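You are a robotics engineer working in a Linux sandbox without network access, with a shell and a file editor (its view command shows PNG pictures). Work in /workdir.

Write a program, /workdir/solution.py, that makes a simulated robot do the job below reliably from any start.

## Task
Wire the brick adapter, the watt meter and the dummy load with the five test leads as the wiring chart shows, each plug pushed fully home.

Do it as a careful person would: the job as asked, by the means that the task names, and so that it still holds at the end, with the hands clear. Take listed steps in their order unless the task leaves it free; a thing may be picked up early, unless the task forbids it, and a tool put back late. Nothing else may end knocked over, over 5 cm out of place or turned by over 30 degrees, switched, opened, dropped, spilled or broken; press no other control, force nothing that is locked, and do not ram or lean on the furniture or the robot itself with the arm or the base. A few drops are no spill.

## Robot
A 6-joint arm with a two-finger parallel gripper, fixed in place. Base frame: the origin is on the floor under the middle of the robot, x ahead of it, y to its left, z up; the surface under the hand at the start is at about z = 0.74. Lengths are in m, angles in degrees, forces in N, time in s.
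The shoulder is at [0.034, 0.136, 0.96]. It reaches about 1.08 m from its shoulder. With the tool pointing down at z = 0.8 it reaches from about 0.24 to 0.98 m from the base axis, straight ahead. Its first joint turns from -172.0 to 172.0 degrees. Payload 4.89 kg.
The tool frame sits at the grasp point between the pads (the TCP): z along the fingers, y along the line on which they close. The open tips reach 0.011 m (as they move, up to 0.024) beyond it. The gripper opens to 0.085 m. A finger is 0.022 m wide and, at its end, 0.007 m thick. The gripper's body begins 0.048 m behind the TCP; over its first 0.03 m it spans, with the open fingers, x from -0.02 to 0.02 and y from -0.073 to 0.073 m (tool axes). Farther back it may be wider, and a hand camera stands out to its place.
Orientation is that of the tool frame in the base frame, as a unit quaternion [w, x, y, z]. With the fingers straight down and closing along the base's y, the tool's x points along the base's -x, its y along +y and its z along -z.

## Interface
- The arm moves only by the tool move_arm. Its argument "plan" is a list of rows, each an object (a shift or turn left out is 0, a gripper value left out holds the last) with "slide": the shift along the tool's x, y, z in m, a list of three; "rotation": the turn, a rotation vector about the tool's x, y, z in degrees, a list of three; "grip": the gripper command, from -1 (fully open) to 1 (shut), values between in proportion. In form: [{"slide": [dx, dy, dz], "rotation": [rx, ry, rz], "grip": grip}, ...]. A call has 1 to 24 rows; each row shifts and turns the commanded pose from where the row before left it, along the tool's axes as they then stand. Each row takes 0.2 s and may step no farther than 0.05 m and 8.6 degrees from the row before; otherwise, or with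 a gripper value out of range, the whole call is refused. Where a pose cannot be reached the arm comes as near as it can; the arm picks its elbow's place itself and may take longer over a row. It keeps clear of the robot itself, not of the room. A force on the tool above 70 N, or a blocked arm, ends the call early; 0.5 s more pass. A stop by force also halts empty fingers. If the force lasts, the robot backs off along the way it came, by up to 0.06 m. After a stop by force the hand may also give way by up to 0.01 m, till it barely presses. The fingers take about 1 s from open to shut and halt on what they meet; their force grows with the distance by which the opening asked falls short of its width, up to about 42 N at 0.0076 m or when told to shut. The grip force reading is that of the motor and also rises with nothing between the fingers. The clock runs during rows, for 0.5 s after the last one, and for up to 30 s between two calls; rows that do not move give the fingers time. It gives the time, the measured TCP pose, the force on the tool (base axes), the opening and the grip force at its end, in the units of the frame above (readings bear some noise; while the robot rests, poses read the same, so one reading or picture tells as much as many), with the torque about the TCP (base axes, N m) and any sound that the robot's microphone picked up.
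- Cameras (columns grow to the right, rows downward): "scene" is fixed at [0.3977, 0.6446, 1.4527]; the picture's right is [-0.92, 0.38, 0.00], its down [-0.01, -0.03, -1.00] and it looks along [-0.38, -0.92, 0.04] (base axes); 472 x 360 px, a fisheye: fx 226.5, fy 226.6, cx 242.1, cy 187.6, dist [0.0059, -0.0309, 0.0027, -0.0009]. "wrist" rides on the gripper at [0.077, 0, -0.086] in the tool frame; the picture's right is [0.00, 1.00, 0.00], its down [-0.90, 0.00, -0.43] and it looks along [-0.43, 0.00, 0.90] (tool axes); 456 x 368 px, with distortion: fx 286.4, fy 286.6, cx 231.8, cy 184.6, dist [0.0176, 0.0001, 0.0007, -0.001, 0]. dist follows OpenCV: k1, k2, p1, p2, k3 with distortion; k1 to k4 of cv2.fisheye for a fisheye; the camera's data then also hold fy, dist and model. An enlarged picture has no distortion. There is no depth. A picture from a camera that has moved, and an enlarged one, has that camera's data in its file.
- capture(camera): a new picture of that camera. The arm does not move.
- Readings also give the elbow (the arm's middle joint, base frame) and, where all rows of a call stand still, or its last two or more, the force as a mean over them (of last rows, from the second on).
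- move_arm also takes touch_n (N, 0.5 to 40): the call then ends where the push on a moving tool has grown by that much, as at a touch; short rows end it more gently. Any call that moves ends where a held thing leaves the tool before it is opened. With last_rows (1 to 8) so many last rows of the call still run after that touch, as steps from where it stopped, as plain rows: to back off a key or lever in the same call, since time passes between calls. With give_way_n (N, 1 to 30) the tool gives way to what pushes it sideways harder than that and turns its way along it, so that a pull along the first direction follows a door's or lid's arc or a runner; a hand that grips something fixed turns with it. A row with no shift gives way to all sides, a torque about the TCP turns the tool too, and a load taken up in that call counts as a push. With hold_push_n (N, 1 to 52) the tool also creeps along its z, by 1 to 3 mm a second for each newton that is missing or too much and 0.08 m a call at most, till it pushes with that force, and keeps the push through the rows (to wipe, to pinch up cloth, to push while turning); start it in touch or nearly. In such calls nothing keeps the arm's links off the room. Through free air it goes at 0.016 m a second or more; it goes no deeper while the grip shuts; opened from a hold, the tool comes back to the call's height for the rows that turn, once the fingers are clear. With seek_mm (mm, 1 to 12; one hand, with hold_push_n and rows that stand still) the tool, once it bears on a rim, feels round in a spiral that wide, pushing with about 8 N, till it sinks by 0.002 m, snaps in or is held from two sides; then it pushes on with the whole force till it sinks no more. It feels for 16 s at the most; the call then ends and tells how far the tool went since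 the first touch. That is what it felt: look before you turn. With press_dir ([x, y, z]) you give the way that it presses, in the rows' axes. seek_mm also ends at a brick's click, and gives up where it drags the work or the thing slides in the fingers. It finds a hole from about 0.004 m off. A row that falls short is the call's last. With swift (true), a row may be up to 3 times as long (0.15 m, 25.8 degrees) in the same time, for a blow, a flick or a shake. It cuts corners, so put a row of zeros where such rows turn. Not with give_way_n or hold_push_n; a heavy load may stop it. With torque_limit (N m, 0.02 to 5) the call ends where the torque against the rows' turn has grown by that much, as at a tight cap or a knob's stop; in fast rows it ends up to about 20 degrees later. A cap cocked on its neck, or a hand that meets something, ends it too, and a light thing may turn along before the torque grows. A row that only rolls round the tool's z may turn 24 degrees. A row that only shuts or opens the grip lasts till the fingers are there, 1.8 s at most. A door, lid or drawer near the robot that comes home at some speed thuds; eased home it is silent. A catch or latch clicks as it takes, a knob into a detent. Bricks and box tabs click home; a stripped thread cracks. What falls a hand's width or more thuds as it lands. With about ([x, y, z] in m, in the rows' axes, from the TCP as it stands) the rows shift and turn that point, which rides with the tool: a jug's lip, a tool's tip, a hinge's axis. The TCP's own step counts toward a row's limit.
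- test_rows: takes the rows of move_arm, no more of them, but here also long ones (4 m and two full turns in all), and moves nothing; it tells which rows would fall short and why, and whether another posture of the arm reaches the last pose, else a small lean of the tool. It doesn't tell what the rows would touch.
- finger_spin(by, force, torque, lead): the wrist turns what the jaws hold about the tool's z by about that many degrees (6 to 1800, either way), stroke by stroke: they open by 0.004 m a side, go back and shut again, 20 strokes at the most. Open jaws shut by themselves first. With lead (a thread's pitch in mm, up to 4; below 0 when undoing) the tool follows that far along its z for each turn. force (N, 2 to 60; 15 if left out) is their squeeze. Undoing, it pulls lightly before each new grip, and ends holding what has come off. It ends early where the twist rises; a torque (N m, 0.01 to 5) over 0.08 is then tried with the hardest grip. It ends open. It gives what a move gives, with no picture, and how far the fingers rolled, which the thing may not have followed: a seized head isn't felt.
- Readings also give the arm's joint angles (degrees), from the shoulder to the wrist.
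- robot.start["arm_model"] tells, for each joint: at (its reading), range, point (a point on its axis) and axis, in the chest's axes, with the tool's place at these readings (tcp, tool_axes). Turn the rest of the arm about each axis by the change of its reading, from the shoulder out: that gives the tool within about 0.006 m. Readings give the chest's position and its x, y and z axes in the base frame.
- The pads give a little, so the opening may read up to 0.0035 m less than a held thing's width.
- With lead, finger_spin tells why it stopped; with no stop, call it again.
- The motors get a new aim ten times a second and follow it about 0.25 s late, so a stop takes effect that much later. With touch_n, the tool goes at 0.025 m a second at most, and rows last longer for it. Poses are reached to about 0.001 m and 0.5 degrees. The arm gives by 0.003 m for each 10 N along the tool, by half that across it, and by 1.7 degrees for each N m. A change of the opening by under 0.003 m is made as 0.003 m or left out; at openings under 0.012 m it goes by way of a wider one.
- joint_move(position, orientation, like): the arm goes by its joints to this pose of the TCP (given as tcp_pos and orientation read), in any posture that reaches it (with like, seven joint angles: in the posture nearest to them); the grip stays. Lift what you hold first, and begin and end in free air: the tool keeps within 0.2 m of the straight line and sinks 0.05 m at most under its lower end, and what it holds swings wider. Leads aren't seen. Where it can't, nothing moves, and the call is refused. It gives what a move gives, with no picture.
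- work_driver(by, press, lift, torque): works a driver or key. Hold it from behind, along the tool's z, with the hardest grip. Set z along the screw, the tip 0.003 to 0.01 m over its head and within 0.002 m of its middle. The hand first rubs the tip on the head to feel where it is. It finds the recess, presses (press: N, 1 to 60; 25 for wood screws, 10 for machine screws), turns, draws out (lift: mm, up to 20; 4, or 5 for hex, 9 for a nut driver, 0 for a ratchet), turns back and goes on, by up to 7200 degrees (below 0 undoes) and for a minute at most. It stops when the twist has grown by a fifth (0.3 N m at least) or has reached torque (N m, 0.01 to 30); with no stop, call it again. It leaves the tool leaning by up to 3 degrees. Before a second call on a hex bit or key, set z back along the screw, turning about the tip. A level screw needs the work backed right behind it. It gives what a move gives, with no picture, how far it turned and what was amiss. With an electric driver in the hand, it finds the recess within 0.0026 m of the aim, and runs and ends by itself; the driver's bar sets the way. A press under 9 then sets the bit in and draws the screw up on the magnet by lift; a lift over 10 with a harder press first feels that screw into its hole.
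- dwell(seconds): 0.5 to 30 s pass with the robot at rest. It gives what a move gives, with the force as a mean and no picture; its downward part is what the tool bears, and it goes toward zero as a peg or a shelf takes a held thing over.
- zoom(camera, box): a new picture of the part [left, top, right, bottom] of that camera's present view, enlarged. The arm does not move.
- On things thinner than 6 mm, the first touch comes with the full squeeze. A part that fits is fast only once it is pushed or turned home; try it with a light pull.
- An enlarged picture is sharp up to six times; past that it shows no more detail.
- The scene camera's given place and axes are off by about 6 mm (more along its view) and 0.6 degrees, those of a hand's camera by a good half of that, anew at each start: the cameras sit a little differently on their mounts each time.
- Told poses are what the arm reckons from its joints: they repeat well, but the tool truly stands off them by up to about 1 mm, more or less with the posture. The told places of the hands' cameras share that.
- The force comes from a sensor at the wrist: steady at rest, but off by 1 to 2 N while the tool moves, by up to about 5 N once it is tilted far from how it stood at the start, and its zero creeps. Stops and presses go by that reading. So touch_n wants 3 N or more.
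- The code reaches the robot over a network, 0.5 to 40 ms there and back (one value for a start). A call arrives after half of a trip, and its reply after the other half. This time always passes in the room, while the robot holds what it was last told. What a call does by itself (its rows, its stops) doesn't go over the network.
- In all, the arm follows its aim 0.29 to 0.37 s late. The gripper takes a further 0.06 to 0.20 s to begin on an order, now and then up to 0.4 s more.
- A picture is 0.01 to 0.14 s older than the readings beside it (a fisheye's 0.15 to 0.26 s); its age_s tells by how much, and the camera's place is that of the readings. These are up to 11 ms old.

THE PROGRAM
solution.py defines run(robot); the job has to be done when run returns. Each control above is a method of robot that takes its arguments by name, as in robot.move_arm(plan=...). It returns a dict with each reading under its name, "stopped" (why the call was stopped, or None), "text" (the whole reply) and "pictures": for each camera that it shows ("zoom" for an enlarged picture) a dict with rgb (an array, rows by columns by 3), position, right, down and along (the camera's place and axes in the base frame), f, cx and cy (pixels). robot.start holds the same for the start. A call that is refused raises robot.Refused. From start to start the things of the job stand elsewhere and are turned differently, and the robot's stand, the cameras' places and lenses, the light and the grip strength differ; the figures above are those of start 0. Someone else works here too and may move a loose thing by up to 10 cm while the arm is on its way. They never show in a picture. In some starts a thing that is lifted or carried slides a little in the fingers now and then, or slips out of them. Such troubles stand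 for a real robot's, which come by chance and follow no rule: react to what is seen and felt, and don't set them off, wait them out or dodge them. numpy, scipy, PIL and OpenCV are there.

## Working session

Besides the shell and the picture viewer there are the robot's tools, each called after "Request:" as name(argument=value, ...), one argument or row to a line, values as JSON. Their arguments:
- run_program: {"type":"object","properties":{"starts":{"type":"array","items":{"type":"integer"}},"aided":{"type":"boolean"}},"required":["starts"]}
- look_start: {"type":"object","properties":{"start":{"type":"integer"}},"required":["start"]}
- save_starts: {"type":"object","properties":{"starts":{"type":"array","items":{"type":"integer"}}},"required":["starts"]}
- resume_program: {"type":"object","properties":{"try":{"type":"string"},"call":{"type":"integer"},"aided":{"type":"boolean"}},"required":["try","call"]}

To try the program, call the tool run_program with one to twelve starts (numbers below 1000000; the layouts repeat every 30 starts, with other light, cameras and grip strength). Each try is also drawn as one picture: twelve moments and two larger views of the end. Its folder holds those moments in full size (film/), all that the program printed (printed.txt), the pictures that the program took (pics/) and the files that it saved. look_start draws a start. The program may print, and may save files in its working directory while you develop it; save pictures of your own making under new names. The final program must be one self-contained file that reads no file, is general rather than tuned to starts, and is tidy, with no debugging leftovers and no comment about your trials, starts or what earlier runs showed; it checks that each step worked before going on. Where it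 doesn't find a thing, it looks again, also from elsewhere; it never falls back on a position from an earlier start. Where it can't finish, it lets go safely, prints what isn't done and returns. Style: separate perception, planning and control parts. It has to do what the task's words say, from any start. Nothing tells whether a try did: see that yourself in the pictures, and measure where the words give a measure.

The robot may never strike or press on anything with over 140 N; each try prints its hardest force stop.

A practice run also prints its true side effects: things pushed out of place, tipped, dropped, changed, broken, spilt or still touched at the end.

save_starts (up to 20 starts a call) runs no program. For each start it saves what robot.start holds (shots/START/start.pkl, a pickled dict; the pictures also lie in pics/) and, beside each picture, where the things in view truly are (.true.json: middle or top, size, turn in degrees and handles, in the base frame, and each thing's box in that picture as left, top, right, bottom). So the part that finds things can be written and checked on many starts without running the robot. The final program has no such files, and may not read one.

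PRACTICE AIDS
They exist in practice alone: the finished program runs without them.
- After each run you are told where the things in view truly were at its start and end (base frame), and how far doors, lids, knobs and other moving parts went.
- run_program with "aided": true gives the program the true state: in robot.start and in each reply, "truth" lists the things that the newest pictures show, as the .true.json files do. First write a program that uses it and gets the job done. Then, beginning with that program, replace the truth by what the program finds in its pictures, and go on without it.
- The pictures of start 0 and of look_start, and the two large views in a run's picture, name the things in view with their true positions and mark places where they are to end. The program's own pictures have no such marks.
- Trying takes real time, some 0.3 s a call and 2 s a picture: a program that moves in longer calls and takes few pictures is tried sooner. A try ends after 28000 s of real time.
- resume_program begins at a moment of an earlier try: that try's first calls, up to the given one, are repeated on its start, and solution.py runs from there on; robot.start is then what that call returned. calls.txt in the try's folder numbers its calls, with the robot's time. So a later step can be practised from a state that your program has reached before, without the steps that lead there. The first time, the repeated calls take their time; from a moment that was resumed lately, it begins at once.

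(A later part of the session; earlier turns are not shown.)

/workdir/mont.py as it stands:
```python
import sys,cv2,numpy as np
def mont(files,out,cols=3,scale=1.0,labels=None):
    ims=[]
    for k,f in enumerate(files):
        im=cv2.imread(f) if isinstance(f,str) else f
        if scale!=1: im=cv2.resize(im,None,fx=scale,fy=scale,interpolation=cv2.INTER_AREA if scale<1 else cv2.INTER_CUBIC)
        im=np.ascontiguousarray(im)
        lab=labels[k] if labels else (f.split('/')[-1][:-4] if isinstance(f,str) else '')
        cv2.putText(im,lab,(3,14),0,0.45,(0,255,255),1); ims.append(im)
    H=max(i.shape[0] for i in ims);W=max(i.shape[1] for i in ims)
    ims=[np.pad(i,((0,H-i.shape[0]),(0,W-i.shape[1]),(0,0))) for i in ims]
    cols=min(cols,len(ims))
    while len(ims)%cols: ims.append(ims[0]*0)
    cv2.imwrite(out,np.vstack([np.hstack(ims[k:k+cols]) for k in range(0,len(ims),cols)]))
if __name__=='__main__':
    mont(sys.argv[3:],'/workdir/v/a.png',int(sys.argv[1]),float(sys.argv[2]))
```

View /workdir/v/a.png

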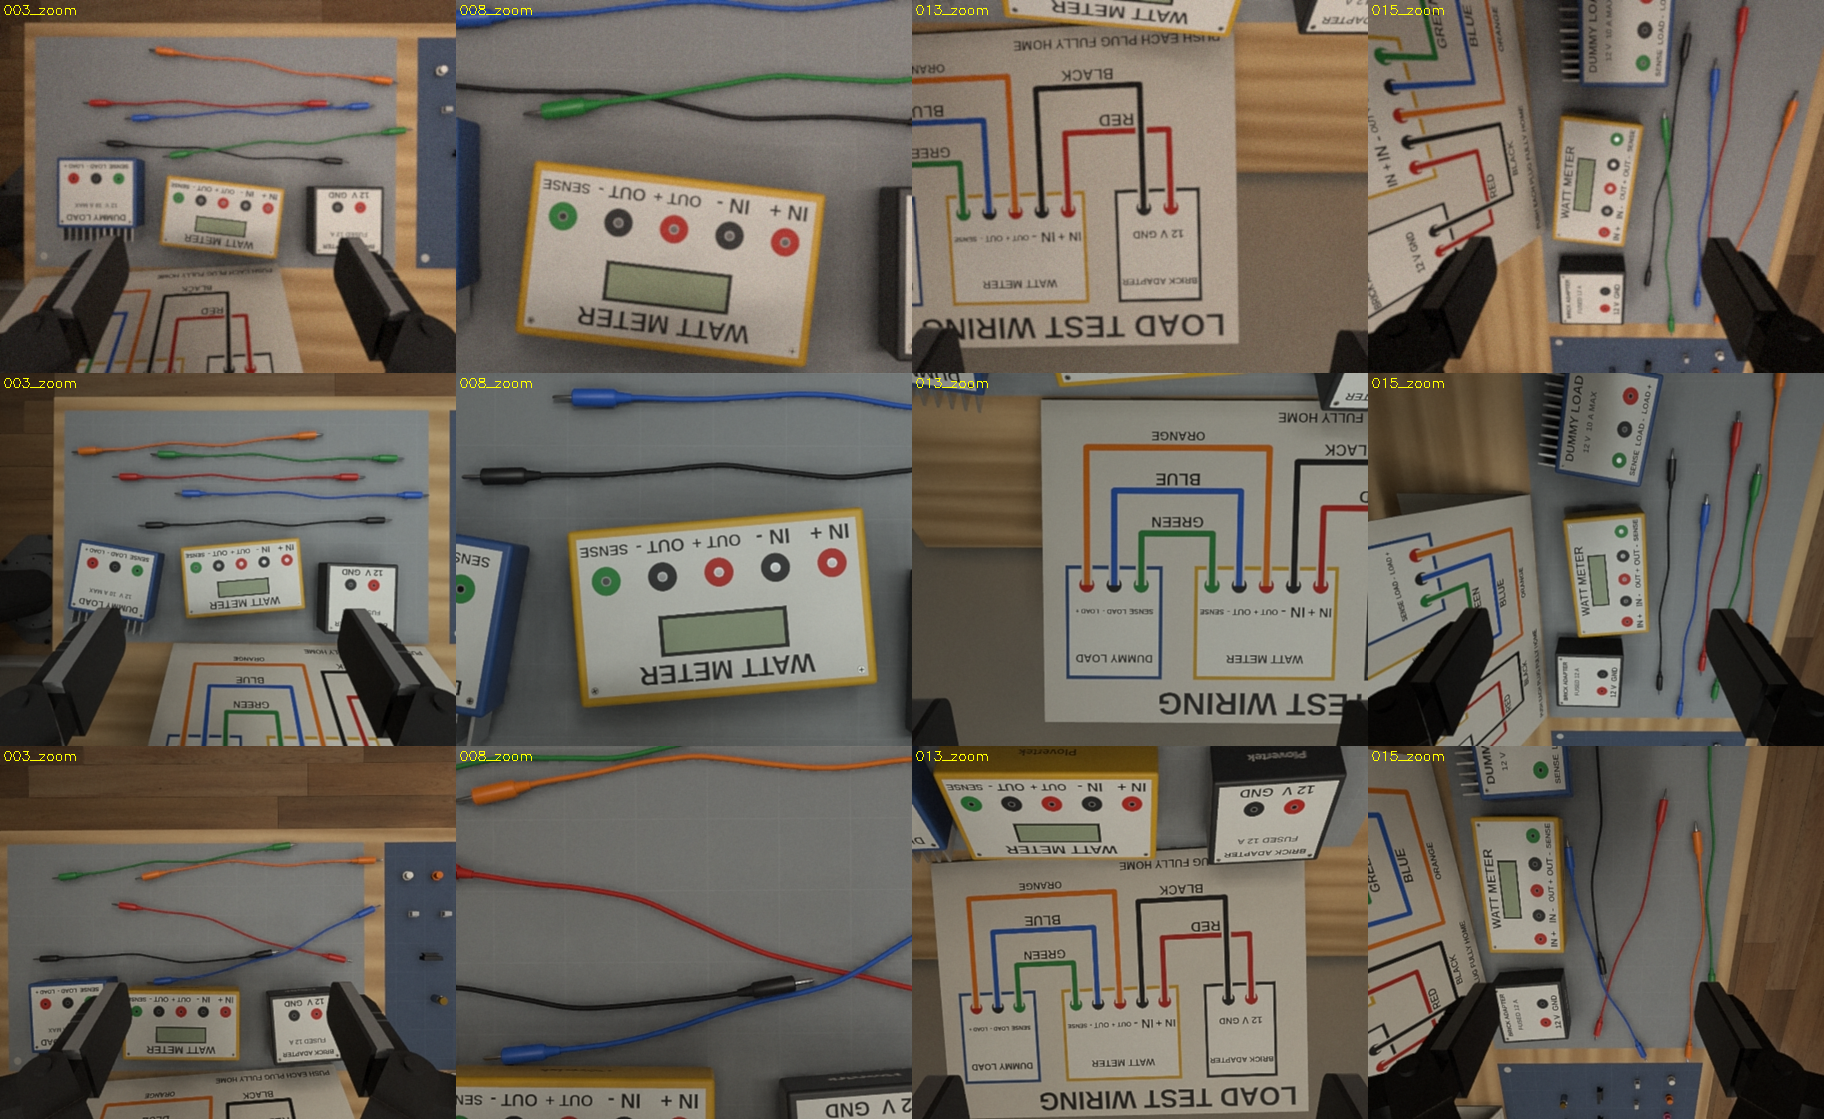

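```bash
mkdir -p /workdir/src; cd /workdir; cat > src/00_head.py <<'EOF'
"""Wire the brick adapter, the watt meter and the dummy load as the wiring chart shows."""
import itertools
from dataclasses import dataclass, field

import cv2
import numpy as np
from scipy import ndimage, optimize, sparse
from scipy.sparse import csgraph
from scipy.spatial import cKDTree
from scipy.spatial.transform import Rotation

# ======================================================================================
# What is known of the things and of the hand (metres, degrees, newtons)
# ======================================================================================

UP = np.array([0.0, 0.0, 1.0])
NOMINAL_TABLE_Z = 0.74
COLOURS = ("red", "black", "orange", "blue", "green")

# A plug, along its axis from the front face of its body towards the tip of its pin.
PIN_LENGTH, PIN_RADIUS = 0.016, 0.002
BODY_LENGTH, BODY_RADIUS = 0.030, 0.006
SLEEVE_LENGTH = 0.011
CABLE_RADIUS, CABLE_LENGTH = 0.0023, 0.32

CAMERA_IN_TOOL = np.array([0.077, 0.0, -0.086])
CAMERA_PITCH = 25.5
FULL_OPENING = 0.085


@dataclass(frozen=True)
class BoxModel:
    """An instrument. Its frame lies mid-row on the panel: x along the sockets, y to the front."""
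    name: str
    discs: tuple
    labels: tuple
    pitch: float
    disc_radius: float
    half_length: float
    front: float
    back: float
    height: float


BOX_MODELS = (
    BoxModel("watt meter", ("green", "black", "red", "black", "red"),
             ("SENSE", "OUT -", "OUT +", "IN -", "IN +"), 0.035, 0.009, 0.0925, 0.030, 0.080, 0.048),
    BoxModel("dummy load", ("red", "black", "green"),
             ("LOAD +", "LOAD -", "SENSE"), 0.035, 0.009, 0.0625, 0.030, 0.102, 0.050),
    BoxModel("brick adapter", ("black", "red"),
             ("GND", "12 V"), 0.035, 0.009, 0.05, 0.030, 0.080, 0.050),
)


def unit(v):
    return np.asarray(v, float) / max(np.linalg.norm(v), 1e-12)


def heading(azimuth):
    return np.array([np.cos(np.radians(azimuth)), np.sin(np.radians(azimuth)), 0.0])


def azimuth_of(v):
    return float(np.degrees(np.arctan2(v[1], v[0])))


def wrap(angle):
    return (angle + 180.0) % 360.0 - 180.0


def turn(axis, angle):
    return Rotation.from_rotvec(np.radians(angle) * np.asarray(axis, float)).as_matrix()


EOF
cat > src/10_view.py <<'EOF'
# ======================================================================================
# Perception
# ======================================================================================

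class View:
    """An undistorted picture of the hand camera, with the mounting error taken out."""

    def __init__(self, picture, mount=np.zeros(7)):
        self.picture = picture
        self.rgb = np.asarray(picture["rgb"], np.float32)
        told = np.column_stack([picture["right"], picture["down"], picture["along"]])
        self.origin = np.asarray(picture["position"]) + told @ mount[:3]
        self.axes = told @ Rotation.from_rotvec(mount[3:6]).as_matrix()
        self.f = picture["f"] * (1.0 + mount[6])
        self.centre = np.array([picture["cx"], picture["cy"]])

    def project(self, points):
        local = (np.asarray(points) - self.origin) @ self.axes
        return self.centre + self.f * local[..., :2] / np.maximum(local[..., 2:], 1e-4)

    def rays(self, pixels):
        flat = (np.asarray(pixels, float) - self.centre) / self.f
        return np.concatenate([flat, np.ones_like(flat[..., :1])], -1) @ self.axes.T

    def on_plane(self, pixels, z):
        rays = self.rays(pixels)
        return self.origin + rays * (z - self.origin[2]) / np.minimum(rays[..., 2:], -1e-3)

    def shows(self, points, margin=0):
        pixels = self.project(points)
        size = np.array(self.rgb.shape[1::-1])
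        return np.all((pixels >= margin) & (pixels <= size - 1 - margin), -1)

    def sample(self, image, points, outside=0.0):
        """The values of an image of this view's size at a 2-D array of points in the room."""
        pixels = np.clip(self.project(points), -1e4, 1e4).astype(np.float32)
        return cv2.remap(image, pixels, None, cv2.INTER_LINEAR,
                         borderMode=cv2.BORDER_CONSTANT, borderValue=(outside,) * 4)


def plane_grid(low, high, z, cell):
    """Points on a level plane: rows run along y and columns along x."""
    x, y = np.meshgrid(np.arange(low[0], high[0], cell), np.arange(low[1], high[1], cell))
    return np.stack([x, y, np.full_like(x, z)], -1)


def ring_kernel(inner, outer):
    n = int(np.ceil(outer))
    r = np.hypot(*np.mgrid[-n:n + 1, -n:n + 1])
    kernel = ((r >= inner) & (r <= outer)).astype(np.float32)
    return kernel / kernel.sum()


def chroma(rgb):
    """Logarithms of red and of blue over green."""
    log = np.log(np.asarray(rgb, np.float32) + 6.0)
    return log[..., 0] - log[..., 1], log[..., 2] - log[..., 1]


def grey_balance(view):
    """Channel gains that make the commonest pale colour in the view neutral."""
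    rgb = cv2.blur(view.rgb, (5, 5)).reshape(-1, 3)
    rgb = rgb[rgb.mean(1) > 0.6 * np.median(rgb)]
    u, v = chroma(rgb)
    count, u_edges, v_edges = np.histogram2d(u, v, 40, [[-0.22, 0.22], [-0.26, 0.26]])
    i, j = np.unravel_index(np.argmax(ndimage.gaussian_filter(count, 1.5)), count.shape)
    return np.exp([-u_edges[i:i + 2].mean(), 0.0, -v_edges[j:j + 2].mean()]).astype(np.float32)


EOF
cat > src/11_boxes.py <<'EOF'
# ---- instruments and their sockets ---------------------------------------------------

@dataclass
class Box:
    model: BoxModel
    origin: np.ndarray
    yaw: float
    panel: np.ndarray = None

    def to_room(self, local):
        return self.origin + np.asarray(local) @ turn(UP, self.yaw).T

    def sockets(self):
        n = len(self.model.discs)
        return self.origin + np.outer((np.arange(n) - (n - 1) / 2) * self.model.pitch, heading(self.yaw))

    def corners(self, margin=0.0):
        m = self.model
        return self.to_room(list(itertools.product(
            (-m.half_length - margin, m.half_length + margin),
            (-m.back - margin, m.front + margin), (-m.height, 0.0))))

    def distance(self, points):
        """Signed distance from the case."""
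        m = self.model
        p = (np.asarray(points) - self.origin) @ turn(UP, self.yaw)
        gap = np.stack([np.abs(p[..., 0]) - m.half_length,
                        np.maximum(p[..., 1] - m.front, -m.back - p[..., 1]), p[..., 2]], -1)
        return np.linalg.norm(np.maximum(gap, 0), axis=-1) + np.minimum(gap.max(-1), 0)


def box_through(model, sockets):
    sockets = np.asarray(sockets)
    along = (np.arange(len(sockets)) - (len(sockets) - 1) / 2) @ sockets
    return Box(model, sockets.mean(0), azimuth_of(along))


def find_discs(view, z, gains):
    """Socket-sized dark discs on white, in the plane at z: (place, colour) pairs."""
    cell = 0.001
    height, width = view.rgb.shape[:2]
    span = view.on_plane([[0, 0], [width, 0], [0, height], [width, height]], z)
    span = np.clip(span, view.origin - 0.5, view.origin + 0.5)
    grid = plane_grid(span.min(0), span.max(0), z, cell)
    rgb = view.sample(view.rgb, grid) * gains
    pale = cv2.GaussianBlur(rgb.min(2), (0, 0), 0.8)
    inner = ring_kernel(5.0, 7.0)
    palest_inside = cv2.dilate(pale, (inner > 0).astype(np.uint8))
    darkest_around = cv2.erode(pale, (ring_kernel(11.0, 12.2) > 0).astype(np.uint8))
    score = cv2.GaussianBlur((darkest_around - palest_inside) / (darkest_around + palest_inside + 10), (0, 0), 0.7)
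    u, v = chroma(cv2.filter2D(rgb, -1, inner))
    discs = []
    for i, j in np.argwhere((score > 0.1) & (score == ndimage.maximum_filter(score, 15))):
        colour = "red" if u[i, j] > 0.45 else "green" if u[i, j] + v[i, j] < -0.45 else "black"
        discs.append((grid[i, j], colour))
    return discs


def find_boxes(view, table_z, gains):
    """The instruments in a view from above, told apart by their rows of coloured sockets."""
    discs = find_discs(view, table_z + BOX_MODELS[0].height, gains)
    found = {}
    for model in BOX_MODELS:
        places = np.array([place for place, _ in discs])
        n = len(model.discs)
        for a, b in itertools.permutations(range(len(discs)), 2):
            if abs(np.linalg.norm(places[b] - places[a]) / (model.pitch * (n - 1)) - 1) > 0.1:
                continue
            row = places[a] + np.outer(np.arange(-1, n + 1) / (n - 1), places[b] - places[a])
            miss, nearest = cKDTree(places).query(row)
            if miss[1:-1].max() > 0.003 or miss[[0, -1]].min() < 0.008:
                continue
            box = box_through(model, places[nearest[1:-1]])
            if tuple(discs[k][1] for k in nearest[1:-1]) == model.discs and has_rim(view, box, gains):
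                found[model.name] = box
                discs = [disc for k, disc in enumerate(discs) if k not in nearest[1:-1]]
                break
    return found


def has_rim(view, box, gains):
    """Whether the white panel ends, at both ends of the row, where this instrument's does."""
    half = box.model.half_length
    for side in (-1, 1):
        strip = plane_grid((half - 0.012, -0.012), (half + 0.003, 0.008), 0.0, 0.001) * [side, 1, 1]
        profile = (view.sample(view.rgb, box.to_room(strip)) * gains).min(2).mean(0)
        if profile[6:].min() >= 0.7 * profile[:5].max():
            return False
    return True


def fit_disc(view, guess, radius, gains, reach=0.004):
    """The middle of a socket's disc near a guess, in the guess's plane; part of it may be hidden."""
    angles = np.radians(np.arange(0, 360, 5))
    spokes = np.column_stack([np.cos(angles), np.sin(angles), 0 * angles])
    pale = cv2.GaussianBlur(view.rgb * gains, (0, 0), 0.8).min(2)
    centres = plane_grid(guess - reach, guess + reach, guess[2], 0.0005).reshape(-1, 1, 3)
    outside = view.sample(pale, centres + (radius + 0.001) * spokes)
    inside = view.sample(pale, centres + (radius - 0.001) * spokes)
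    centre = centres[np.argmax(np.clip((outside - inside) / (outside + inside + 10), 0, 0.4).mean(1)), 0]
    radii = radius + np.linspace(-0.002, 0.002, 41)
    for _ in range(2):
        profiles = view.sample(pale, centre + radii[None, :, None] * spokes[:, None])
        dark, light = profiles[:, :6].mean(1), profiles[:, -6:].mean(1)
        good = (light > 1.35 * dark + 4) & (light > 0.65 * np.percentile(light, 80))
        if good.sum() < 24:
            return None
        share = np.clip((profiles[good] - dark[good, None]) / (light - dark)[good, None], 0, 1)
        edge = radii[-1] - (np.clip(2.5 * share - 0.75, 0, 1).sum(1) - 0.5) * (radii[1] - radii[0])

        def misfit(x):
            return np.append(edge - radius - x[2] - spokes[good, :2] @ x[:2], 2 * x[2]) * 1000

        fit = optimize.least_squares(misfit, np.zeros(3), loss="cauchy", f_scale=0.15, x_scale=0.001)
        if np.sum(np.abs(fit.fun) < 0.4) < 24:
            return None
        centre = centre + [fit.x[0], fit.x[1], 0.0]
    fit_disc.last = (fit.x[2], np.median(np.abs(fit.fun)), good.sum())  # DEBUG
    return centre


def calibrate(sightings, guesses):
    """The camera's mounting error and the sockets' places, from (view, key, pixel) sightings."""
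    keys = list(guesses)
    spread = np.array([0.004] * 3 + [0.008] * 3 + [0.004])
    pictures = {id(view): view.picture for view, _, _ in sightings}
    bare = {k: {**picture, "rgb": 0} for k, picture in pictures.items()}

    def misfit(x):
        views = {k: View(picture, x[:7]) for k, picture in bare.items()}
        places = dict(zip(keys, x[7:].reshape(-1, 3)))
        errors = [x[:7] / spread]
        for seen, key, pixel in sightings:
            view, place = views[id(seen)], places[key]
            errors.append((view.project(place) - pixel) / view.f * np.linalg.norm(place - view.origin) / 0.0004)
        return np.concatenate(errors)

    start = np.concatenate([np.zeros(7)] + [guesses[key] for key in keys])
    fit = optimize.least_squares(misfit, start, loss="soft_l1", f_scale=2.0, x_scale=0.001)
    return fit.x[:7], dict(zip(keys, fit.x[7:].reshape(-1, 3))), 0.0004 * np.sqrt(np.mean(fit.fun[7:] ** 2))


EOF
cat > dev.py <<'EOF'
import glob,json,sys,time,pickle,os,re
import numpy as np,cv2
sys.path.insert(0,'/workdir')
from mont import mont
np.set_printoptions(precision=4,suppress=True,linewidth=170)
for _f in sorted(glob.glob('/workdir/src/[0-8]*.py')): exec(compile(open(_f).read(),_f,'exec'))
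def load(f):
    d=json.load(open(f[:-4]+'.json'));d['rgb']=cv2.imread(f)[:,:,::-1].copy();return d
def zooms(run): return sorted(glob.glob(f'/workdir/runs/{run}/pics/*zoom.png'),key=lambda f:int(os.path.basename(f).split('_')[0]))
EOF
cat > t1.py <<'EOF'
exec(open('dev.py').read())
for s in (2,11,13,15,20,21):
    V=[View(load(f)) for f in zooms(f'006_start{s}')]
    g=grey_balance(V[0]);t=time.time()
    B=find_boxes(V[0],.74,g)
    print(s,g,len(find_discs(V[0],.788,g)),{k:(b.origin,round(b.yaw,1)) for k,b in B.items()},round(time.time()-t,2))
    S=[];G={};st=[]
    for n,b in B.items():
        for i,p in enumerate(b.sockets()):
            G[n,i]=p
            for v in V[1:]:
                if v.f>400 and v.shows(p,20):
                    c=fit_disc(v,p,.009,g,.012)
                    if c is not None: S.append((v,(n,i),v.project(c)));st.append(fit_disc.last)
    if not S: continue
    m,P,e=calibrate(S,G);print('  ',len(S),m*1000,e*1000,np.mean(st,0))
    for n,b in B.items():
        p=np.array([P[n,i] for i in range(len(b.model.discs))]);print('   ',n,p.mean(0),np.linalg.norm(np.diff(p,axis=0)[:,:2],axis=1),box_through(b.model,p).yaw)
EOF
python3 t1.py; grep -h -o '"name": "brick adapter[^}]*' shots/*/pics/*.true.json | head -2
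```

```text
2 [0.9836 1.     1.0065] 10 {'watt meter': (array([0.786 , 0.1119, 0.788 ]), 0.3), 'dummy load': (array([0.59  , 0.1244, 0.788 ]), -0.8), 'brick adapter': (array([0.9775, 0.1072, 0.788 ]), 8.1)} 0.19
   19 [ 0.7106  1.4911  0.1383 -2.8423  6.856   0.9504 -0.1784] 0.0657603839195569 [ 0.0001  0.0148 72.    ]
    watt meter [0.7902 0.1088 0.7877] [0.0357 0.0357 0.0357 0.0354] 0.36244143701953785
    dummy load [0.6025 0.1213 0.8056] [0.0123 0.0358] -0.13640193999070024
    brick adapter [0.9513 0.1059 0.8517] [0.0332] 7.407862889195931
11 [0.9517 1.     1.0466] 10 {'watt meter': (array([0.7441, 0.0958, 0.788 ]), -6.5), 'dummy load': (array([0.5461, 0.1345, 0.788 ]), -0.8), 'brick adapter': (array([0.9396, 0.0898, 0.788 ]), 0.0)} 0.16
   18 [ 0.5238 -0.0216 -0.0983 -0.5667 -2.6255 -0.5727  0.0044] 0.039550229951243264 [-0.0002  0.0197 72.    ]
    watt meter [0.744  0.0953 0.7805] [0.0356 0.0357 0.0357 0.0358] -6.662607275142926
    dummy load [0.5456 0.1339 0.7882] [0.0386 0.03  ] -0.15250699792589015
    brick adapter [0.9279 0.0911 0.8139] [0.0081] 32.14581641181173
13 [1.0393 1.     1.0065] 10 {'watt meter': (array([0.7735, 0.1162, 0.788 ]), 5.3), 'dummy load': (array([0.5771, 0.1106, 0.788 ]), -9.7), 'brick adapter': (array([0.9611, 0.0841, 0.788 ]), -1.6)} 0.15
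   19 [-1.0572 -0.4922  0.1096  0.6009 -1.317   0.234  -0.0224] 0.02625148675576098 [ 0.      0.016  71.6316]
    watt meter [0.7723 0.1165 0.7843] [0.0358 0.0358 0.0358 0.0357] 4.9187025116985765
    dummy load [0.579  0.1115 0.795 ] [0.0192 0.0362] -12.913690887417404
    brick adapter [0.9717 0.082  0.7634] [0.0482] -3.642018925764299
15 [0.9945 1.     1.033 ] 8 {'brick adapter': (array([0.4843, 0.0097, 0.788 ]), -176.6)} 0.17
20 [1.0393 1.     0.931 ] 10 {'watt meter': (array([0.7293, 0.1231, 0.788 ]), 4.6), 'dummy load': (array([0.5471, 0.1109, 0.788 ]), -8.1), 'brick adapter': (array([0.9066, 0.0904, 0.788 ]), 1.6)} 0.15
   19 [ 1.8334  0.7589 -0.1826 -1.8976  0.5414 -0.541  -0.0264] 0.015984384274506165 [-0.      0.0194 72.    ]
    watt meter [0.7315 0.1216 0.7823] [0.0355 0.0354 0.0355 0.0354] 4.770321680883086
    dummy load [0.5358 0.1084 0.7623] [0.0682 0.0361] -5.016881251655409
    brick adapter [0.9107 0.0883 0.7843] [0.0355] 2.266447926480222
21 [0.9413 1.     1.0882] 10 {'watt meter': (array([0.7726, 0.0688, 0.788 ]), 9.7), 'dummy load': (array([0.5793, 0.0748, 0.788 ]), -4.8), 'brick adapter': (array([0.9566, 0.0768, 0.788 ]), -3.2)} 0.15
   19 [ 0.1753  0.0767 -0.0184 -0.5811 -1.6388 -0.2889 -0.0044] 0.038476989039087146 [ 0.      0.016  71.2105]
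    watt meter [0.773  0.0676 0.7784] [0.0363 0.0363 0.0363 0.0363] 9.306745597020598
    dummy load [0.5788 0.0739 0.7863] [0.0268 0.0367] -6.902985305280267
    brick adapter [0.9164 0.0851 0.8818] [0.0494] -6.568825773940195
```

```bash
cd /workdir; cat > t2.py <<'EOF'
exec(open('dev.py').read())
from collections import defaultdict
D=defaultdict(list)
for s in range(30):
    p=pickle.load(open(f'shots/{s}/start.pkl','rb'))['pictures']['wrist'];V=View(p)
    T=json.load(open(f'shots/{s}/pics/000_wrist.true.json'))['things']
    for t in T:
        if 'plug' in t['name'] and 'box' in t and t['centre'][0]<.7:
            l,tp,r,b=t['box']
            if l<10 or r>440 or tp<0 or b>225 or t['centre'][1]<0.05: continue
            c=t['name'].split()[0]
            big=V.rgb[tp:b,l-10:r+10].reshape(-1,3);bg=np.median(big,0)
            px=V.rgb[tp:b,l-2:r+2].reshape(-1,3)*bg[1]/bg
            u,v=chroma(px);sc=np.hypot(u,v) if c!='black' else -px.mean(1)
            k=np.argsort(-sc)[:len(sc)//5]
            D[c].append([np.median(u[k]),np.median(v[k]),*(np.median(px[k],0)/bg[1])]);D['mat'].append([*chroma(bg),*bg])
for c,d in D.items(): print(c,len(d));print(np.percentile(d,[3,50,97],axis=0).round(2))
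for s in (2,11,13,15,20,21):
    V=View(load(zooms(f'006_start{s}')[0]));g=grey_balance(V)
    u,v=chroma(cv2.blur(V.rgb*g,(3,3)));L=V.rgb.mean(2)
    m=(u>.1)&(v<-.2)&(L>np.median(L));m[200:]=0
    print(s,'wood',np.percentile(u[m],[5,50,90]).round(2),np.percentile(v[m],[10,50,95]).round(2))
EOF
python3 t2.py
```

```text
red 12
[[ 0.95 -0.16  1.13  0.32  0.27]
 [ 1.06 -0.11  1.26  0.38  0.34]
 [ 1.18 -0.08  1.3   0.43  0.38]]
mat 74
[[ -0.05  -0.13  73.19  73.76  73.76]
 [  0.03  -0.04 107.5  104.   100.  ]
 [  0.12   0.06 173.   155.   142.  ]]
black 20
[[-0.01 -0.05  0.22  0.21  0.21]
 [ 0.03 -0.02  0.29  0.28  0.27]
 [ 0.07  0.04  0.4   0.38  0.41]]
orange 12
[[ 0.45 -0.96  1.3   0.75  0.24]
 [ 0.53 -0.84  1.48  0.85  0.31]
 [ 0.59 -0.69  1.66  0.92  0.41]]
blue 16
[[-0.59  0.37  0.27  0.57  0.86]
 [-0.47  0.55  0.39  0.68  1.23]
 [-0.42  0.59  0.45  0.73  1.31]]
green 14
[[-0.79 -0.59  0.34  0.79  0.41]
 [-0.73 -0.56  0.42  0.94  0.51]
 [-0.63 -0.5   0.48  0.98  0.55]]
2 wood [0.16 0.19 0.21] [-0.36 -0.31 -0.24]
11 wood [0.16 0.19 0.22] [-0.34 -0.31 -0.24]
13 wood [0.16 0.2  0.22] [-0.35 -0.31 -0.22]
15 wood [0.17 0.22 0.3 ] [-0.36 -0.31 -0.23]
20 wood [0.17 0.21 0.23] [-0.34 -0.3  -0.24]
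21 wood [0.11 0.16 0.21] [-0.34 -0.29 -0.23]
```

```bash
cd /workdir; python3 - <<'EOF'
s=open('src/10_view.py').read()
s=s.replace('''        return np.all((pixels >= margin) & (pixels <= size - 1 - margin), -1)
''','''        return np.all((pixels >= margin) & (pixels <= size - 1 - margin), -1)

    def past_fingers(self, points, margin=0):
        """Whether points are in the picture and not behind the open fingers."""
        x, y = np.moveaxis((self.project(points) - self.centre) / self.f, -1, 0)
        return self.shows(points, margin) & ((y < 0.11) | (np.abs(x) < 0.28))
''')
open('src/10_view.py','w').write(s)
s=open('src/11_boxes.py').read()
s=s.replace('''        if profile[6:].min() >= 0.7 * profile[:5].max():
''','''        if profile[6:].min() >= 0.7 * profile[:5].max() or not view.past_fingers(box.to_room(strip)).all():
''')
s=s[:s.index('def calibrate')]+'''def calibrate(sightings, boxes):
    """The camera's mounting error, the boxes' places and the table's height that best explain
    sightings of sockets, each (view, box name, socket number, pixel), and the misfit left."""
    spread = np.array([0.004] * 3 + [0.008] * 3 + [0.004])
    bare = {id(view): {**view.picture, "rgb": 0} for view, *_ in sightings}

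    def placed(x):
        return {name: Box(box.model, np.array([p[0], p[1], x[7] + box.model.height]), np.degrees(p[2]))
                for (name, box), p in zip(boxes.items(), x[8:].reshape(-1, 3))}

    def misfit(x):
        views = {key: View(picture, x[:7]) for key, picture in bare.items()}
        sockets = {name: box.sockets() for name, box in placed(x).items()}
        errors = [x[:7] / spread]
        for seen, name, number, pixel in sightings:
            view, place = views[id(seen)], sockets[name][number]
            errors.append((view.project(place) - pixel) / view.f * np.linalg.norm(place - view.origin) / 0.0005)
        return np.concatenate(errors)

    table_z = np.mean([box.origin[2] - box.model.height for box in boxes.values()])
    start = np.hstack([np.zeros(7), table_z] + [[*box.origin[:2], np.radians(box.yaw)] for box in boxes.values()])
    fit = optimize.least_squares(misfit, start, loss="soft_l1", f_scale=2.0, x_scale=0.001)
    return fit.x[:7], placed(fit.x), fit.x[7], 0.0005 * np.sqrt(np.mean(fit.fun[7:] ** 2))


def panel_image(view, box, margin=0.0):
    """The front part of a panel as seen from straight above, at a millimetre a pixel."""
    m = box.model
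    grid = plane_grid((-m.half_length - margin, -0.0401 - margin),
                      (m.half_length + margin, m.front + margin), 0.0, 0.001)
    return cv2.GaussianBlur(np.log(view.sample(view.rgb.min(2), box.to_room(grid), 60.0) + 30), (0, 0), 1.0)


def track_box(view, box):
    """Finds a box again by its panel's print, even with plugs in it: the box and the match's worth."""
    def match(yaw, margin):
        guess = Box(box.model, box.origin, yaw)
        scores = cv2.matchTemplate(panel_image(view, guess, margin), box.panel, cv2.TM_CCOEFF_NORMED)
        _, score, _, (j, i) = cv2.minMaxLoc(scores)
        return score, yaw, guess.to_room([0.001 * j - margin, 0.001 * i - margin, 0.0]).tolist()

    best = max(match(box.yaw + d, 0.012) for d in np.arange(-4, 4.1, 1.0))
    if best[0] < 0.75:
        best = max([best] + [match(box.yaw + d, 0.12) for d in range(-40, 41, 2)])
    score, yaw, origin = best
    if np.linalg.norm(origin - box.origin) < 0.0025 and abs(yaw - box.yaw) < 1.5:
        return box, score
    return Box(box.model, np.array(origin), yaw, box.panel), score


'''
open('src/11_boxes.py','w').write(s)
EOF
cat > src/12_leads.py <<'EOF'
# ---- leads and plugs -----------------------------------------------------------------

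LEAD_CHROMA = {"red": (1.15, -0.1), "orange": (0.68, -1.05), "blue": (-0.52, 0.58), "green": (-0.75, -0.56)}


@dataclass
class Plug:
    """A plug's pose: the middle of its body's front face, and the way that its pin points."""
    face: np.ndarray
    axis: np.ndarray

    def at(self, along):
        return self.face + np.multiply.outer(along, self.axis)

    @property
    def middle(self):
        return self.at(-BODY_LENGTH / 2)


def likeness(rgb, colour, ground):
    """From 0 to 1, how much each pixel looks like a lead of a colour on ground of a given brightness."""
    u, v = chroma(rgb)
    if colour == "black":
        return np.clip(0.5 + 3.5 * (0.55 - rgb.max(-1) / ground), 0, 1) * np.clip(3.0 - 9 * np.hypot(u, v), 0, 1)
    a, b = LEAD_CHROMA[colour]
    along, across = (u * a + v * b) / (a * a + b * b), (v * a - u * b) / (a * a + b * b)
    hue_error = np.abs(np.arctan2(across, along))
    return np.clip(0.5 + 3.0 * (along - 0.52), 0, 1) * np.clip(3.2 - 8 * hue_error, 0, 1)


class LeadMap:
    """A map of a level plane that tells, for each colour, where its lead lies."""

    CELL = 0.001

    def __init__(self, views, low, high, z, boxes, gains):
        self.grid = plane_grid(low, high, z, self.CELL)
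        self.seen = np.zeros(self.grid.shape[:2], bool)
        self.mat = np.zeros_like(self.seen)
        self.layers = {colour: np.zeros(self.seen.shape, np.float32) for colour in COLOURS}
        for view in views:
            self._add(view, boxes, gains)

    def _add(self, view, boxes, gains):
        hidden = np.zeros(view.rgb.shape[:2], np.float32)
        for box in boxes:
            outline = cv2.convexHull(np.clip(view.project(box.corners(0.002)), -9e3, 9e3).astype(np.int32))
            cv2.fillConvexPoly(hidden, outline, 1.0)
        fresh = view.past_fingers(self.grid, 2) & (view.sample(hidden, self.grid) < 0.5) & ~self.seen
        rgb = cv2.GaussianBlur(view.rgb * gains, (0, 0), 0.7)
        size = 2 * int(0.011 * view.f / (view.origin[2] - self.grid[0, 0, 2])) + 1
        ground = cv2.morphologyEx(cv2.blur(rgb[..., 1], (3, 3)), cv2.MORPH_CLOSE,
                                  cv2.getStructuringElement(cv2.MORPH_ELLIPSE, (size, size)))
        rgb, ground = view.sample(rgb, self.grid)[fresh], view.sample(ground, self.grid)[fresh] + 1
        for colour in COLOURS:
            self.layers[colour][fresh] = likeness(rgb, colour, ground)
        self.mat[fresh] = np.hypot(*chroma(rgb)) < 0.15
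        self.seen |= fresh

    def lookup(self, layer, points):
        index = (np.asarray(points)[..., 1::-1] - self.grid[0, 0, 1::-1]) / self.CELL
        flat = ndimage.map_coordinates(np.asarray(layer, np.float32), index.reshape(-1, 2).T, order=1)
        return flat.reshape(index.shape[:-1])

    def plugs(self, colour):
        """The plug-shaped patches of a colour, best first."""
        layer = self.layers[colour]
        thick = cv2.GaussianBlur(layer, (0, 0), 4.0)
        found = []
        for i, j in np.argwhere((thick > 0.55) & (thick == ndimage.maximum_filter(thick, 13))):
            found.append(self._match_plug(layer, self.grid[i, j]))
        plugs = []
        for score, plug in sorted(found, key=lambda item: -item[0]):
            if score > 0.55 and all(np.linalg.norm(plug.middle - other.middle) > 0.02 for other in plugs):
                plugs.append(plug)
                plug.score = score  # DEBUG
        return plugs

    def _match_plug(self, layer, near):
        x, y = np.meshgrid(np.arange(-40, 41), np.abs(np.arange(-11, 12)))
        body = (np.abs(x) <= 14) & (y <= 5)
        tail = (x < -15) & (y <= np.where(x > -24, 3, 2))
        around = ((y >= 8) & (np.abs(x) < 24)) | ((x > 16) & (x < 24) & (y >= 3)) | ((x > 33) & (y <= 4))
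        kernel = (0.75 * body / body.sum() + 0.25 * tail / tail.sum() - 0.9 * around / around.sum())
        window = plane_grid((-0.054, -0.016), (0.0545, 0.0165), 0.0, self.CELL)
        best = (-1.0, None)
        for azimuth in range(0, 360, 6):
            points = near + window @ turn(UP, azimuth).T
            index = ((points[..., :2] - self.grid[0, 0, :2]) / self.CELL).astype(np.float32)
            patch = cv2.remap(layer, index, None, cv2.INTER_LINEAR)
            _, score, _, (j, i) = cv2.minMaxLoc(cv2.matchTemplate(patch, kernel.astype(np.float32), cv2.TM_CCORR))
            if score > best[0]:
                best = (score, Plug(points[i + 11, j + 40 + 15], heading(azimuth)))
        return best

    def clutter(self, colour):
        """For each cell, the distance to the nearest lead of another colour."""
        others = np.max([layer for name, layer in self.layers.items() if name != colour], 0) > 0.5
        others = ndimage.binary_opening(others, np.ones((2, 2)))
        return cv2.distanceTransform((~others).astype(np.uint8), cv2.DIST_L2, 5) * self.CELL

    def mat_depth(self):
        """For each cell, how far inside the work mat it lies."""
        labels, _ = ndimage.label(ndimage.binary_opening(self.mat, np.ones((5, 5))))
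        areas = np.bincount(labels.ravel())
        inside = np.zeros(labels.shape, np.uint8)
        cells = np.argwhere((labels > 0) & (areas[labels] > 4000))
        if len(cells):
            cv2.fillConvexPoly(inside, cv2.convexHull(cells[:, ::-1].astype(np.int32)), 1)
        return cv2.distanceTransform(np.pad(inside, 1), cv2.DIST_L2, 5)[1:-1, 1:-1] * self.CELL


def plug_outline(plug, eye):
    """Points on the edge of a plug's body and sleeve as they show from a place."""
    side = unit(np.cross(plug.axis, plug.middle - eye))
    toward = np.cross(plug.axis, side)
    flanks = plug.at(np.linspace(-BODY_LENGTH + 0.002, -0.002, 10))
    points = [flanks + BODY_RADIUS * side, flanks - BODY_RADIUS * side]
    for along, outward, shares in ((0.0, 1, [0.5, 0.58, 0.66, 0.74, 0.82]), (-BODY_LENGTH, -1, [0.8, 0.86])):
        rim = plug.at(along)
        across = np.array(shares + [-share for share in shares])
        bulge = -np.sign(outward * plug.axis @ (eye - rim)) * np.sqrt(1 - across ** 2)
        points.append(rim + BODY_RADIUS * (np.outer(across, side) + np.outer(bulge, toward)))
    return np.vstack(points)


def edge_distance(view, colour, gains):
    """For each pixel, the signed distance in pixels from the patches of a lead's colour."""
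    rgb = cv2.GaussianBlur(view.rgb * gains, (0, 0), 1.5)
    small = cv2.morphologyEx(rgb[::4, ::4, 1], cv2.MORPH_CLOSE,
                             cv2.getStructuringElement(cv2.MORPH_ELLIPSE, (21, 21)))
    mask = likeness(rgb, colour, cv2.resize(small, rgb.shape[1::-1]) + 1) > 0.5
    mask = ndimage.binary_fill_holes(cv2.morphologyEx(
        mask.astype(np.uint8), cv2.MORPH_CLOSE, cv2.getStructuringElement(cv2.MORPH_ELLIPSE, (9, 9))))
    inside = cv2.distanceTransform(mask.astype(np.uint8), cv2.DIST_L2, 5)
    outside = cv2.distanceTransform((~mask).astype(np.uint8), cv2.DIST_L2, 5)
    return cv2.GaussianBlur(np.clip(np.where(mask, 0.5 - inside, outside - 0.5), -99, 99), (0, 0), 1.0)


def fit_plug(views, colour, guess, gains):
    """A plug's pose in space from its outline in views from two places, and the share of it that fits."""
    fields = [edge_distance(view, colour, gains) for view in views]
    side = unit(np.cross(UP, guess.axis))
    sight = (views[0].origin - guess.middle) / (views[0].origin - guess.middle)[2]

    def posed(x):
        axis = unit(guess.axis + (x[3] * side + x[4] * np.cross(guess.axis, side)) / 0.015)
        return Plug(guess.middle + x[:3] + axis * BODY_LENGTH / 2, axis)

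    def misfit(x):
        plug, errors = posed(x), []
        for view, distance in zip(views, fields):
            pixels = view.project(plug_outline(plug, view.origin))
            scale = np.linalg.norm(plug.middle - view.origin) / view.f
            errors.append(ndimage.map_coordinates(distance, pixels.T[::-1], order=1, cval=30) * scale + x[5])
        return 1000 * np.concatenate(errors + [[x[5], 0.1 * x[4]]])

    starts = [np.r_[rise * sight, 0, pitch, 0] for rise in np.arange(-0.002, 0.06, 0.003)
              for pitch in (-0.008, 0.0)]
    x = min(starts, key=lambda start: np.minimum(np.abs(misfit(start)), 3).sum())
    for scale in (1.0, 0.25):
        x = optimize.least_squares(misfit, x, loss="cauchy", f_scale=scale, x_scale=0.001, max_nfev=40,
                                   jac=lambda p: optimize.approx_fprime(p, misfit, 5e-5)).x
    return posed(x), float(np.mean(np.abs(misfit(x)) < 0.5))


EOF
cat > src/20_kin.py <<'EOF'
# ======================================================================================
# Planning
# ======================================================================================

@dataclass
class Pose:
    """A pose of the tool. Its camera side faces the azimuth; the fingers swing from straight
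    down towards that side by the tilt, and the whole hand rolls about that heading by the lean."""
    position: np.ndarray
    azimuth: float
    tilt: float
    lean: float = 0.0

    @property
    def axes(self):
        return (turn(UP, self.azimuth) @ turn([1, 0, 0], self.lean) @ turn([0, 1, 0], -self.tilt)
                @ np.diag([1.0, -1.0, -1.0]))

    @property
    def angles(self):
        return np.array([self.azimuth, self.tilt, self.lean])

    def to_room(self, local):
        return self.position + np.asarray(local) @ self.axes.T

    def to_tool(self, points):
        return (np.asarray(points) - self.position) @ self.axes

    def shifted(self, by):
        return Pose(self.position + by, *self.angles)

    def at_height(self, z):
        return self.shifted((z - self.position[2]) * UP)

    def towards(self, other, share):
        return Pose(self.position + share * (other.position - self.position),
                    *(self.angles + share * (other.angles - self.angles)))


def pose_placing(local, place, azimuth, tilt, lean=0.0):
    """The pose that puts a point of the tool at a place."""
    pose = Pose(np.zeros(3), azimuth, tilt, lean)
    return pose.shifted(place - pose.to_room(local))


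def pose_looking(target, distance, azimuth, tilt):
    """The pose that has a target straight ahead of the camera."""
    sight = Pose(np.zeros(3), azimuth, tilt - CAMERA_PITCH).axes[:, 2]
    return pose_placing(CAMERA_IN_TOOL, target - distance * sight, azimuth, tilt)


class Kinematics:
    """Tells which poses the arm reaches in its elbow-up working posture."""

    def __init__(self, start):
        model = start["arm_model"]
        self.rest = np.array(model["at"], float)
        self.limits = np.array(model["range"], float)
        self.points, self.axes = np.array(model["point"], float), np.array(model["axis"], float)
        self.moving = np.linalg.norm(self.axes, axis=1) > 0.5
        self.tcp = np.array(model["tcp"], float)
        self.chest, self.chest_axes = np.array(start["chest position"]), np.array(start["chest axes"])
        self.tool = self.chest_axes @ Rotation.from_quat(start["orientation"], scalar_first=True).as_matrix()

    def _forward(self, joints):
        rotation, shift, lines = np.eye(3), np.zeros(3), []
        steps = Rotation.from_rotvec(np.radians(joints - self.rest)[:, None] * self.axes).as_matrix()
        for point, axis, step in zip(self.points, self.axes, steps):
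            lines.append((rotation @ point + shift, rotation @ axis))
            shift = shift + rotation @ (point - step @ point)
            rotation = rotation @ step
        tcp = rotation @ self.tcp + shift
        points, axes = np.moveaxis(np.array(lines), 1, 0)
        return tcp, rotation @ self.tool, np.hstack([np.cross(axes, tcp - points), 0.3 * axes]).T

    def joints_for(self, pose):
        position, axes = self.chest_axes @ (pose.position - self.chest), self.chest_axes @ pose.axes
        swing = azimuth_of(position) - 10
        joints = np.array([swing, 35, 0, 80, 115, 90, 180 + swing - pose.azimuth], float)
        for _ in range(25):
            tcp, tool, jacobian = self._forward(joints)
            error = np.r_[position - tcp, 0.3 * Rotation.from_matrix(axes @ tool.T).as_rotvec()]
            if np.linalg.norm(error) < 5e-4:
                return joints
            step = np.degrees(jacobian.T @ np.linalg.solve(jacobian @ jacobian.T + 1e-5 * np.eye(6), error))
            joints += step * min(1.0, 25 / np.abs(step).max())
        return None

    def reaches(self, *poses):
        spare = np.array([3, 3, 0, 14, 3, 3, 1.5])
        for pose in poses:
            joints = self.joints_for(pose)
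            if joints is None:
                return False
            within = (joints >= self.limits[:, 0] + spare) & (joints <= self.limits[:, 1] - spare)
            if not within[self.moving].all():
                return False
        return True

    def drawn_in(self, pose):
        """The pose, brought towards the robot as far as it takes to reach it."""
        for _ in range(25):
            if self.reaches(pose):
                break
            pose = pose.shifted(-0.02 * unit(pose.position * [1, 1, 0]))
        return pose


def tip_depth(opening):
    """How far the finger tips reach beyond the TCP."""
    return np.sqrt(0.0575 ** 2 - (opening / 2 - 0.0057) ** 2) - 0.0335


def hand_points(opening):
    """Points on the outside of the fingers, the gripper's body and the camera, in the tool frame."""
    w, tip = opening / 2, tip_depth(opening)
    profile = np.array([(0.011, w, tip), (0.011, w + 0.007, tip), (0.011, w + 0.012, tip - 0.012),
                        (0.011, w + 0.016, tip - 0.036), (0.014, w + 0.031, tip - 0.048),
                        (0.014, 0.067, -0.066), (0.02, 0.067, -0.078), (0.038, 0.04, -0.09),
                        (0.04, 0.04, -0.2)])
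    steps = np.linspace(0, len(profile) - 1, 6 * len(profile))
    edge = np.column_stack([np.interp(steps, np.arange(len(profile)), column) for column in profile.T])
    shell = [edge * [sx, sy, 1] for sx in (-1, 0, 1) for sy in (-1, 1)]
    pads = list(itertools.product((-0.011, 0.011), (-w, w), tip - np.linspace(0, 0.05, 9)))
    camera = CAMERA_IN_TOOL + list(itertools.product((-0.02, 0.0, 0.028), (-0.02, 0.0, 0.02), (-0.035, -0.01, 0.01)))
    return np.vstack(shell + [pads, camera])


EOF
cat > src/30_arm.py <<'EOF'
# ======================================================================================
# Control
# ======================================================================================

class Setback(Exception):
    """A step did not work; the job looks again and tries anew."""


class Arm:
    """Straight moves, the gripper and the hand camera."""

    def __init__(self, robot):
        self.robot = robot
        self.reading = robot.start
        self.aim = self.pose
        self.lens = robot.capture(camera="wrist")["pictures"]["wrist"]
        self.mount = np.zeros(7)

    @property
    def pose(self):
        axes = Rotation.from_quat(self.reading["orientation"], scalar_first=True).as_matrix()
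        azimuth, lean, tilt = Rotation.from_matrix(axes @ np.diag([1, -1, -1])).as_euler("ZXY", degrees=True)
        joints = self.reading["joint angles"]
        wound = 180 + joints[0] - joints[6]
        return Pose(np.array(self.reading["tcp_pos"]), wound + wrap(azimuth - wound), -tilt, lean)

    @property
    def opening(self):
        return self.reading["opening"]

    @property
    def force(self):
        return np.array(self.reading["force"])

    def run_rows(self, rows, **options):
        """Runs rows; True if all of them ran."""
        for first in range(0, len(rows), 24):
            self.reading = self.robot.move_arm(plan=rows[first:first + 24], **options)
            if self.reading["stopped"] or "hold_push_n" in options:
                log("   stop:", self.reading["stopped"], self.reading["tcp_pos"], self.reading["force"])  # DEBUG
                self.aim = self.pose
                return not self.reading["stopped"]
        return True

    def move(self, *goals, step=0.04, opening=None, **options):
        """Goes through poses in straight lines; True if nothing stopped it."""
        rows, last = [], self.aim
        for goal in goals:
            start = last
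            count = int(np.ceil(max(np.linalg.norm(goal.position - start.position) / step,
                                    np.linalg.norm(goal.angles - start.angles) / 7.0, 1)))
            for k in range(1, count + 1):
                pose = start.towards(goal, k / count)
                rotation = Rotation.from_matrix(last.axes.T @ pose.axes).as_rotvec(degrees=True)
                rows.append({"slide": last.to_tool(pose.position).tolist(), "rotation": rotation.tolist()})
                last = pose
        if opening is not None:
            rows[0]["grip"] = 1 - 2 * opening / FULL_OPENING
        self.aim = last
        return self.run_rows(rows, **options)

    def travel(self, *goals, **options):
        if not self.move(*goals, **options):
            raise Setback(f"the arm was stopped on its way: {self.reading['stopped']}")

    def settle(self, seconds=0.5):
        """Rests in free air and takes the measured pose as the commanded one."""
        self.reading = self.robot.dwell(seconds=seconds)
        self.aim = self.pose

    def grip(self, opening):
        self.run_rows([{"grip": 1 - 2 * opening / FULL_OPENING}])

    def zoom(self, middle=None, times=1.0):
        """A view of the part of the picture around a pixel."""
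        size = np.array(self.lens["rgb"].shape[1::-1], float)
        half = size / (2 * times)
        middle = size / 2 if middle is None else np.clip(middle, half, size - half)
        box = [int(round(edge)) for edge in (*(middle - half), *(middle + half))]
        return View(self.robot.zoom(camera="wrist", box=box)["pictures"]["zoom"], self.mount)

    def look_at(self, point, width):
        """A view centred on a point, about so wide there."""
        x, y, z = (self.pose.to_tool(point) - CAMERA_IN_TOOL) @ turn([0, 1, 0], -CAMERA_PITCH)
        local = (np.array([y, -x, z]) - self.mount[:3]) @ Rotation.from_rotvec(self.mount[3:6]).as_matrix()
        scale = self.lens["f"] / max(local[2], 0.01)
        times = np.clip(self.lens["rgb"].shape[1] / (scale * width), 1, 6)
        return self.zoom([self.lens["cx"], self.lens["cy"]] + scale * local[:2], times)

    def tiles(self):
        """Enlarged views that together cover the picture ahead of the fingers."""
        height, width = self.lens["rgb"].shape[:2]
        return [self.zoom((u * width, v * height), 2.5) for v in (0.2, 0.5) for u in (0.5, 0.2, 0.8)]


EOF
cat > src/90_debug.py <<'EOF'
import time as _time, pickle as _pickle
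np.set_printoptions(precision=4, suppress=True, linewidth=200)
class Spy:
    def __init__(s, r): s.r = r; s.start = r.start; s.Refused = r.Refused; s.n = 0; s.last = r.start; s.t = 0
    def __getattr__(s, k):
        f = getattr(s.r, k)
        def g(**kw):
            s.n += 1; s.last = f(**kw); s.t = s.last.get('t', s.t)
            for p in s.last.get('pictures', {}).values(): p['n'] = s.n
            return s.last
        return g
SPY = None
def log(*a):
    print(f"[{SPY.n} {SPY.t:.0f}s]", *[round(float(x), 4) if isinstance(x, (float, np.floating)) else x for x in a])
def keep(tag, **kw):
    def c(v):
        if isinstance(v, View): return v.picture
        if isinstance(v, (list, tuple)): return [c(x) for x in v]
        if isinstance(v, dict): return {k: c(x) for k, x in v.items()}
        if isinstance(v, Box): return dict(name=v.model.name, origin=v.origin, yaw=v.yaw)
        if hasattr(v, '__dataclass_fields__'): return c(dict(vars(v)))
        return v
    _pickle.dump(c(kw), open(f"k{SPY.n:04d}_{tag}.pkl", "wb"))
def truth(colour, near):
    T = [t for t in SPY.last.get('truth', []) if t['name'] == colour + ' banana plug']
    if T:
        t = min(T, key=lambda t: np.linalg.norm(t['centre'] - near)); return 'err', (np.array(t['centre']) - near).round(4), t['yaw'], t['tilt']
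def scene(tag, P, half=55):
    if not WATCH: return
    if not hasattr(SPY.r, '_sc'): SPY.r._sc = SPY.capture(camera='scene')['pictures']['scene']
    c = SPY.r._sc
    d = np.array([c['right'], c['down'], c['along']]) @ (np.array(P) - c['position'])
    r = np.hypot(d[0], d[1]); th = np.arctan2(r, d[2]); u, v = c['cx'] + c['f'] * th * d[0] / r, c['cy'] + c['f'] * th * d[1] / r
    try: z = SPY.zoom(camera='scene', box=[u - half, v - half * .76, u + half, v + half * .76])
    except Exception: return
    cv2.imwrite(f"s{SPY.n:04d}_{tag}.jpg", z['pictures']['zoom']['rgb'][:, :, ::-1])
_run = run
def run(robot):
    global SPY
    SPY = Spy(robot); t = _time.time()
    try: _run(SPY)
    finally: print(' ' * 1500); log('real', _time.time() - t, 'cpu', _time.process_time())
EOF
cat > build.py <<'EOF'
"""python3 build.py [final|watch|dev] [extra file replacing the 4x job files]"""
import glob,sys,re
mode=sys.argv[1] if len(sys.argv)>1 else 'dev'
fs=sorted(glob.glob('/workdir/src/[0-8]*.py'))+sys.argv[2:]
s=''.join(open(f).read() for f in fs)
if mode=='final':
    s=''.join(l for l in s.splitlines(True) if not l.rstrip().endswith('# DEBUG')).rstrip()+'\n'
else: s+=f"\nWATCH={mode=='watch'}\n"+open('/workdir/src/90_debug.py').read()
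compile(s,'solution.py','exec')
open('/workdir/solution.py','w').write(s)
EOF
cat > e1.py <<'EOF'
def run(robot):
    arm=Arm(robot);kin=Kinematics(robot.start)
    arm.travel(arm.pose.at_height(1.12),pose_looking(np.array([.76,.05,.79]),.46,90,20))
    v=arm.zoom();g=grey_balance(v);B=find_boxes(v,.74,g)
    mid=np.mean([b.origin for b in B.values()],0);S=[];out=[]
    for k,(d,az,t,off) in enumerate([(.46,90,13,0),(.33,90,-15,-.1),(.3,150,0,.1),(.3,200,35,-.1),(.3,40,35,-.1),(.3,110,30,.1)]):
        p=kin.drawn_in(pose_looking(mid+[off,0,0],d,az,t))
        arm.travel(p);e=arm.pose.position-p.position;arm.settle();log(p.position,e,arm.pose.position-p.position,arm.pose.angles,kin.joints_for(p)-arm.reading['joint angles'])
        for n,b in B.items():
            v=arm.look_at(b.origin,.2)
            for i,s in enumerate(b.sockets()):
                if v.past_fingers(s,25):
                    c=fit_disc(v,s,.009,g,.012)
                    if c is not None: S.append((v,n,i,v.project(c)));out.append((k,{**v.picture,'rgb':0},n,i,v.project(c)))
    m,B,z,e=calibrate(S,B);log(m*1000,z,e,len(S));keep('cal',S=out,B=B)
EOF
python3 build.py dev e1.py
```

```text
(no output)
```

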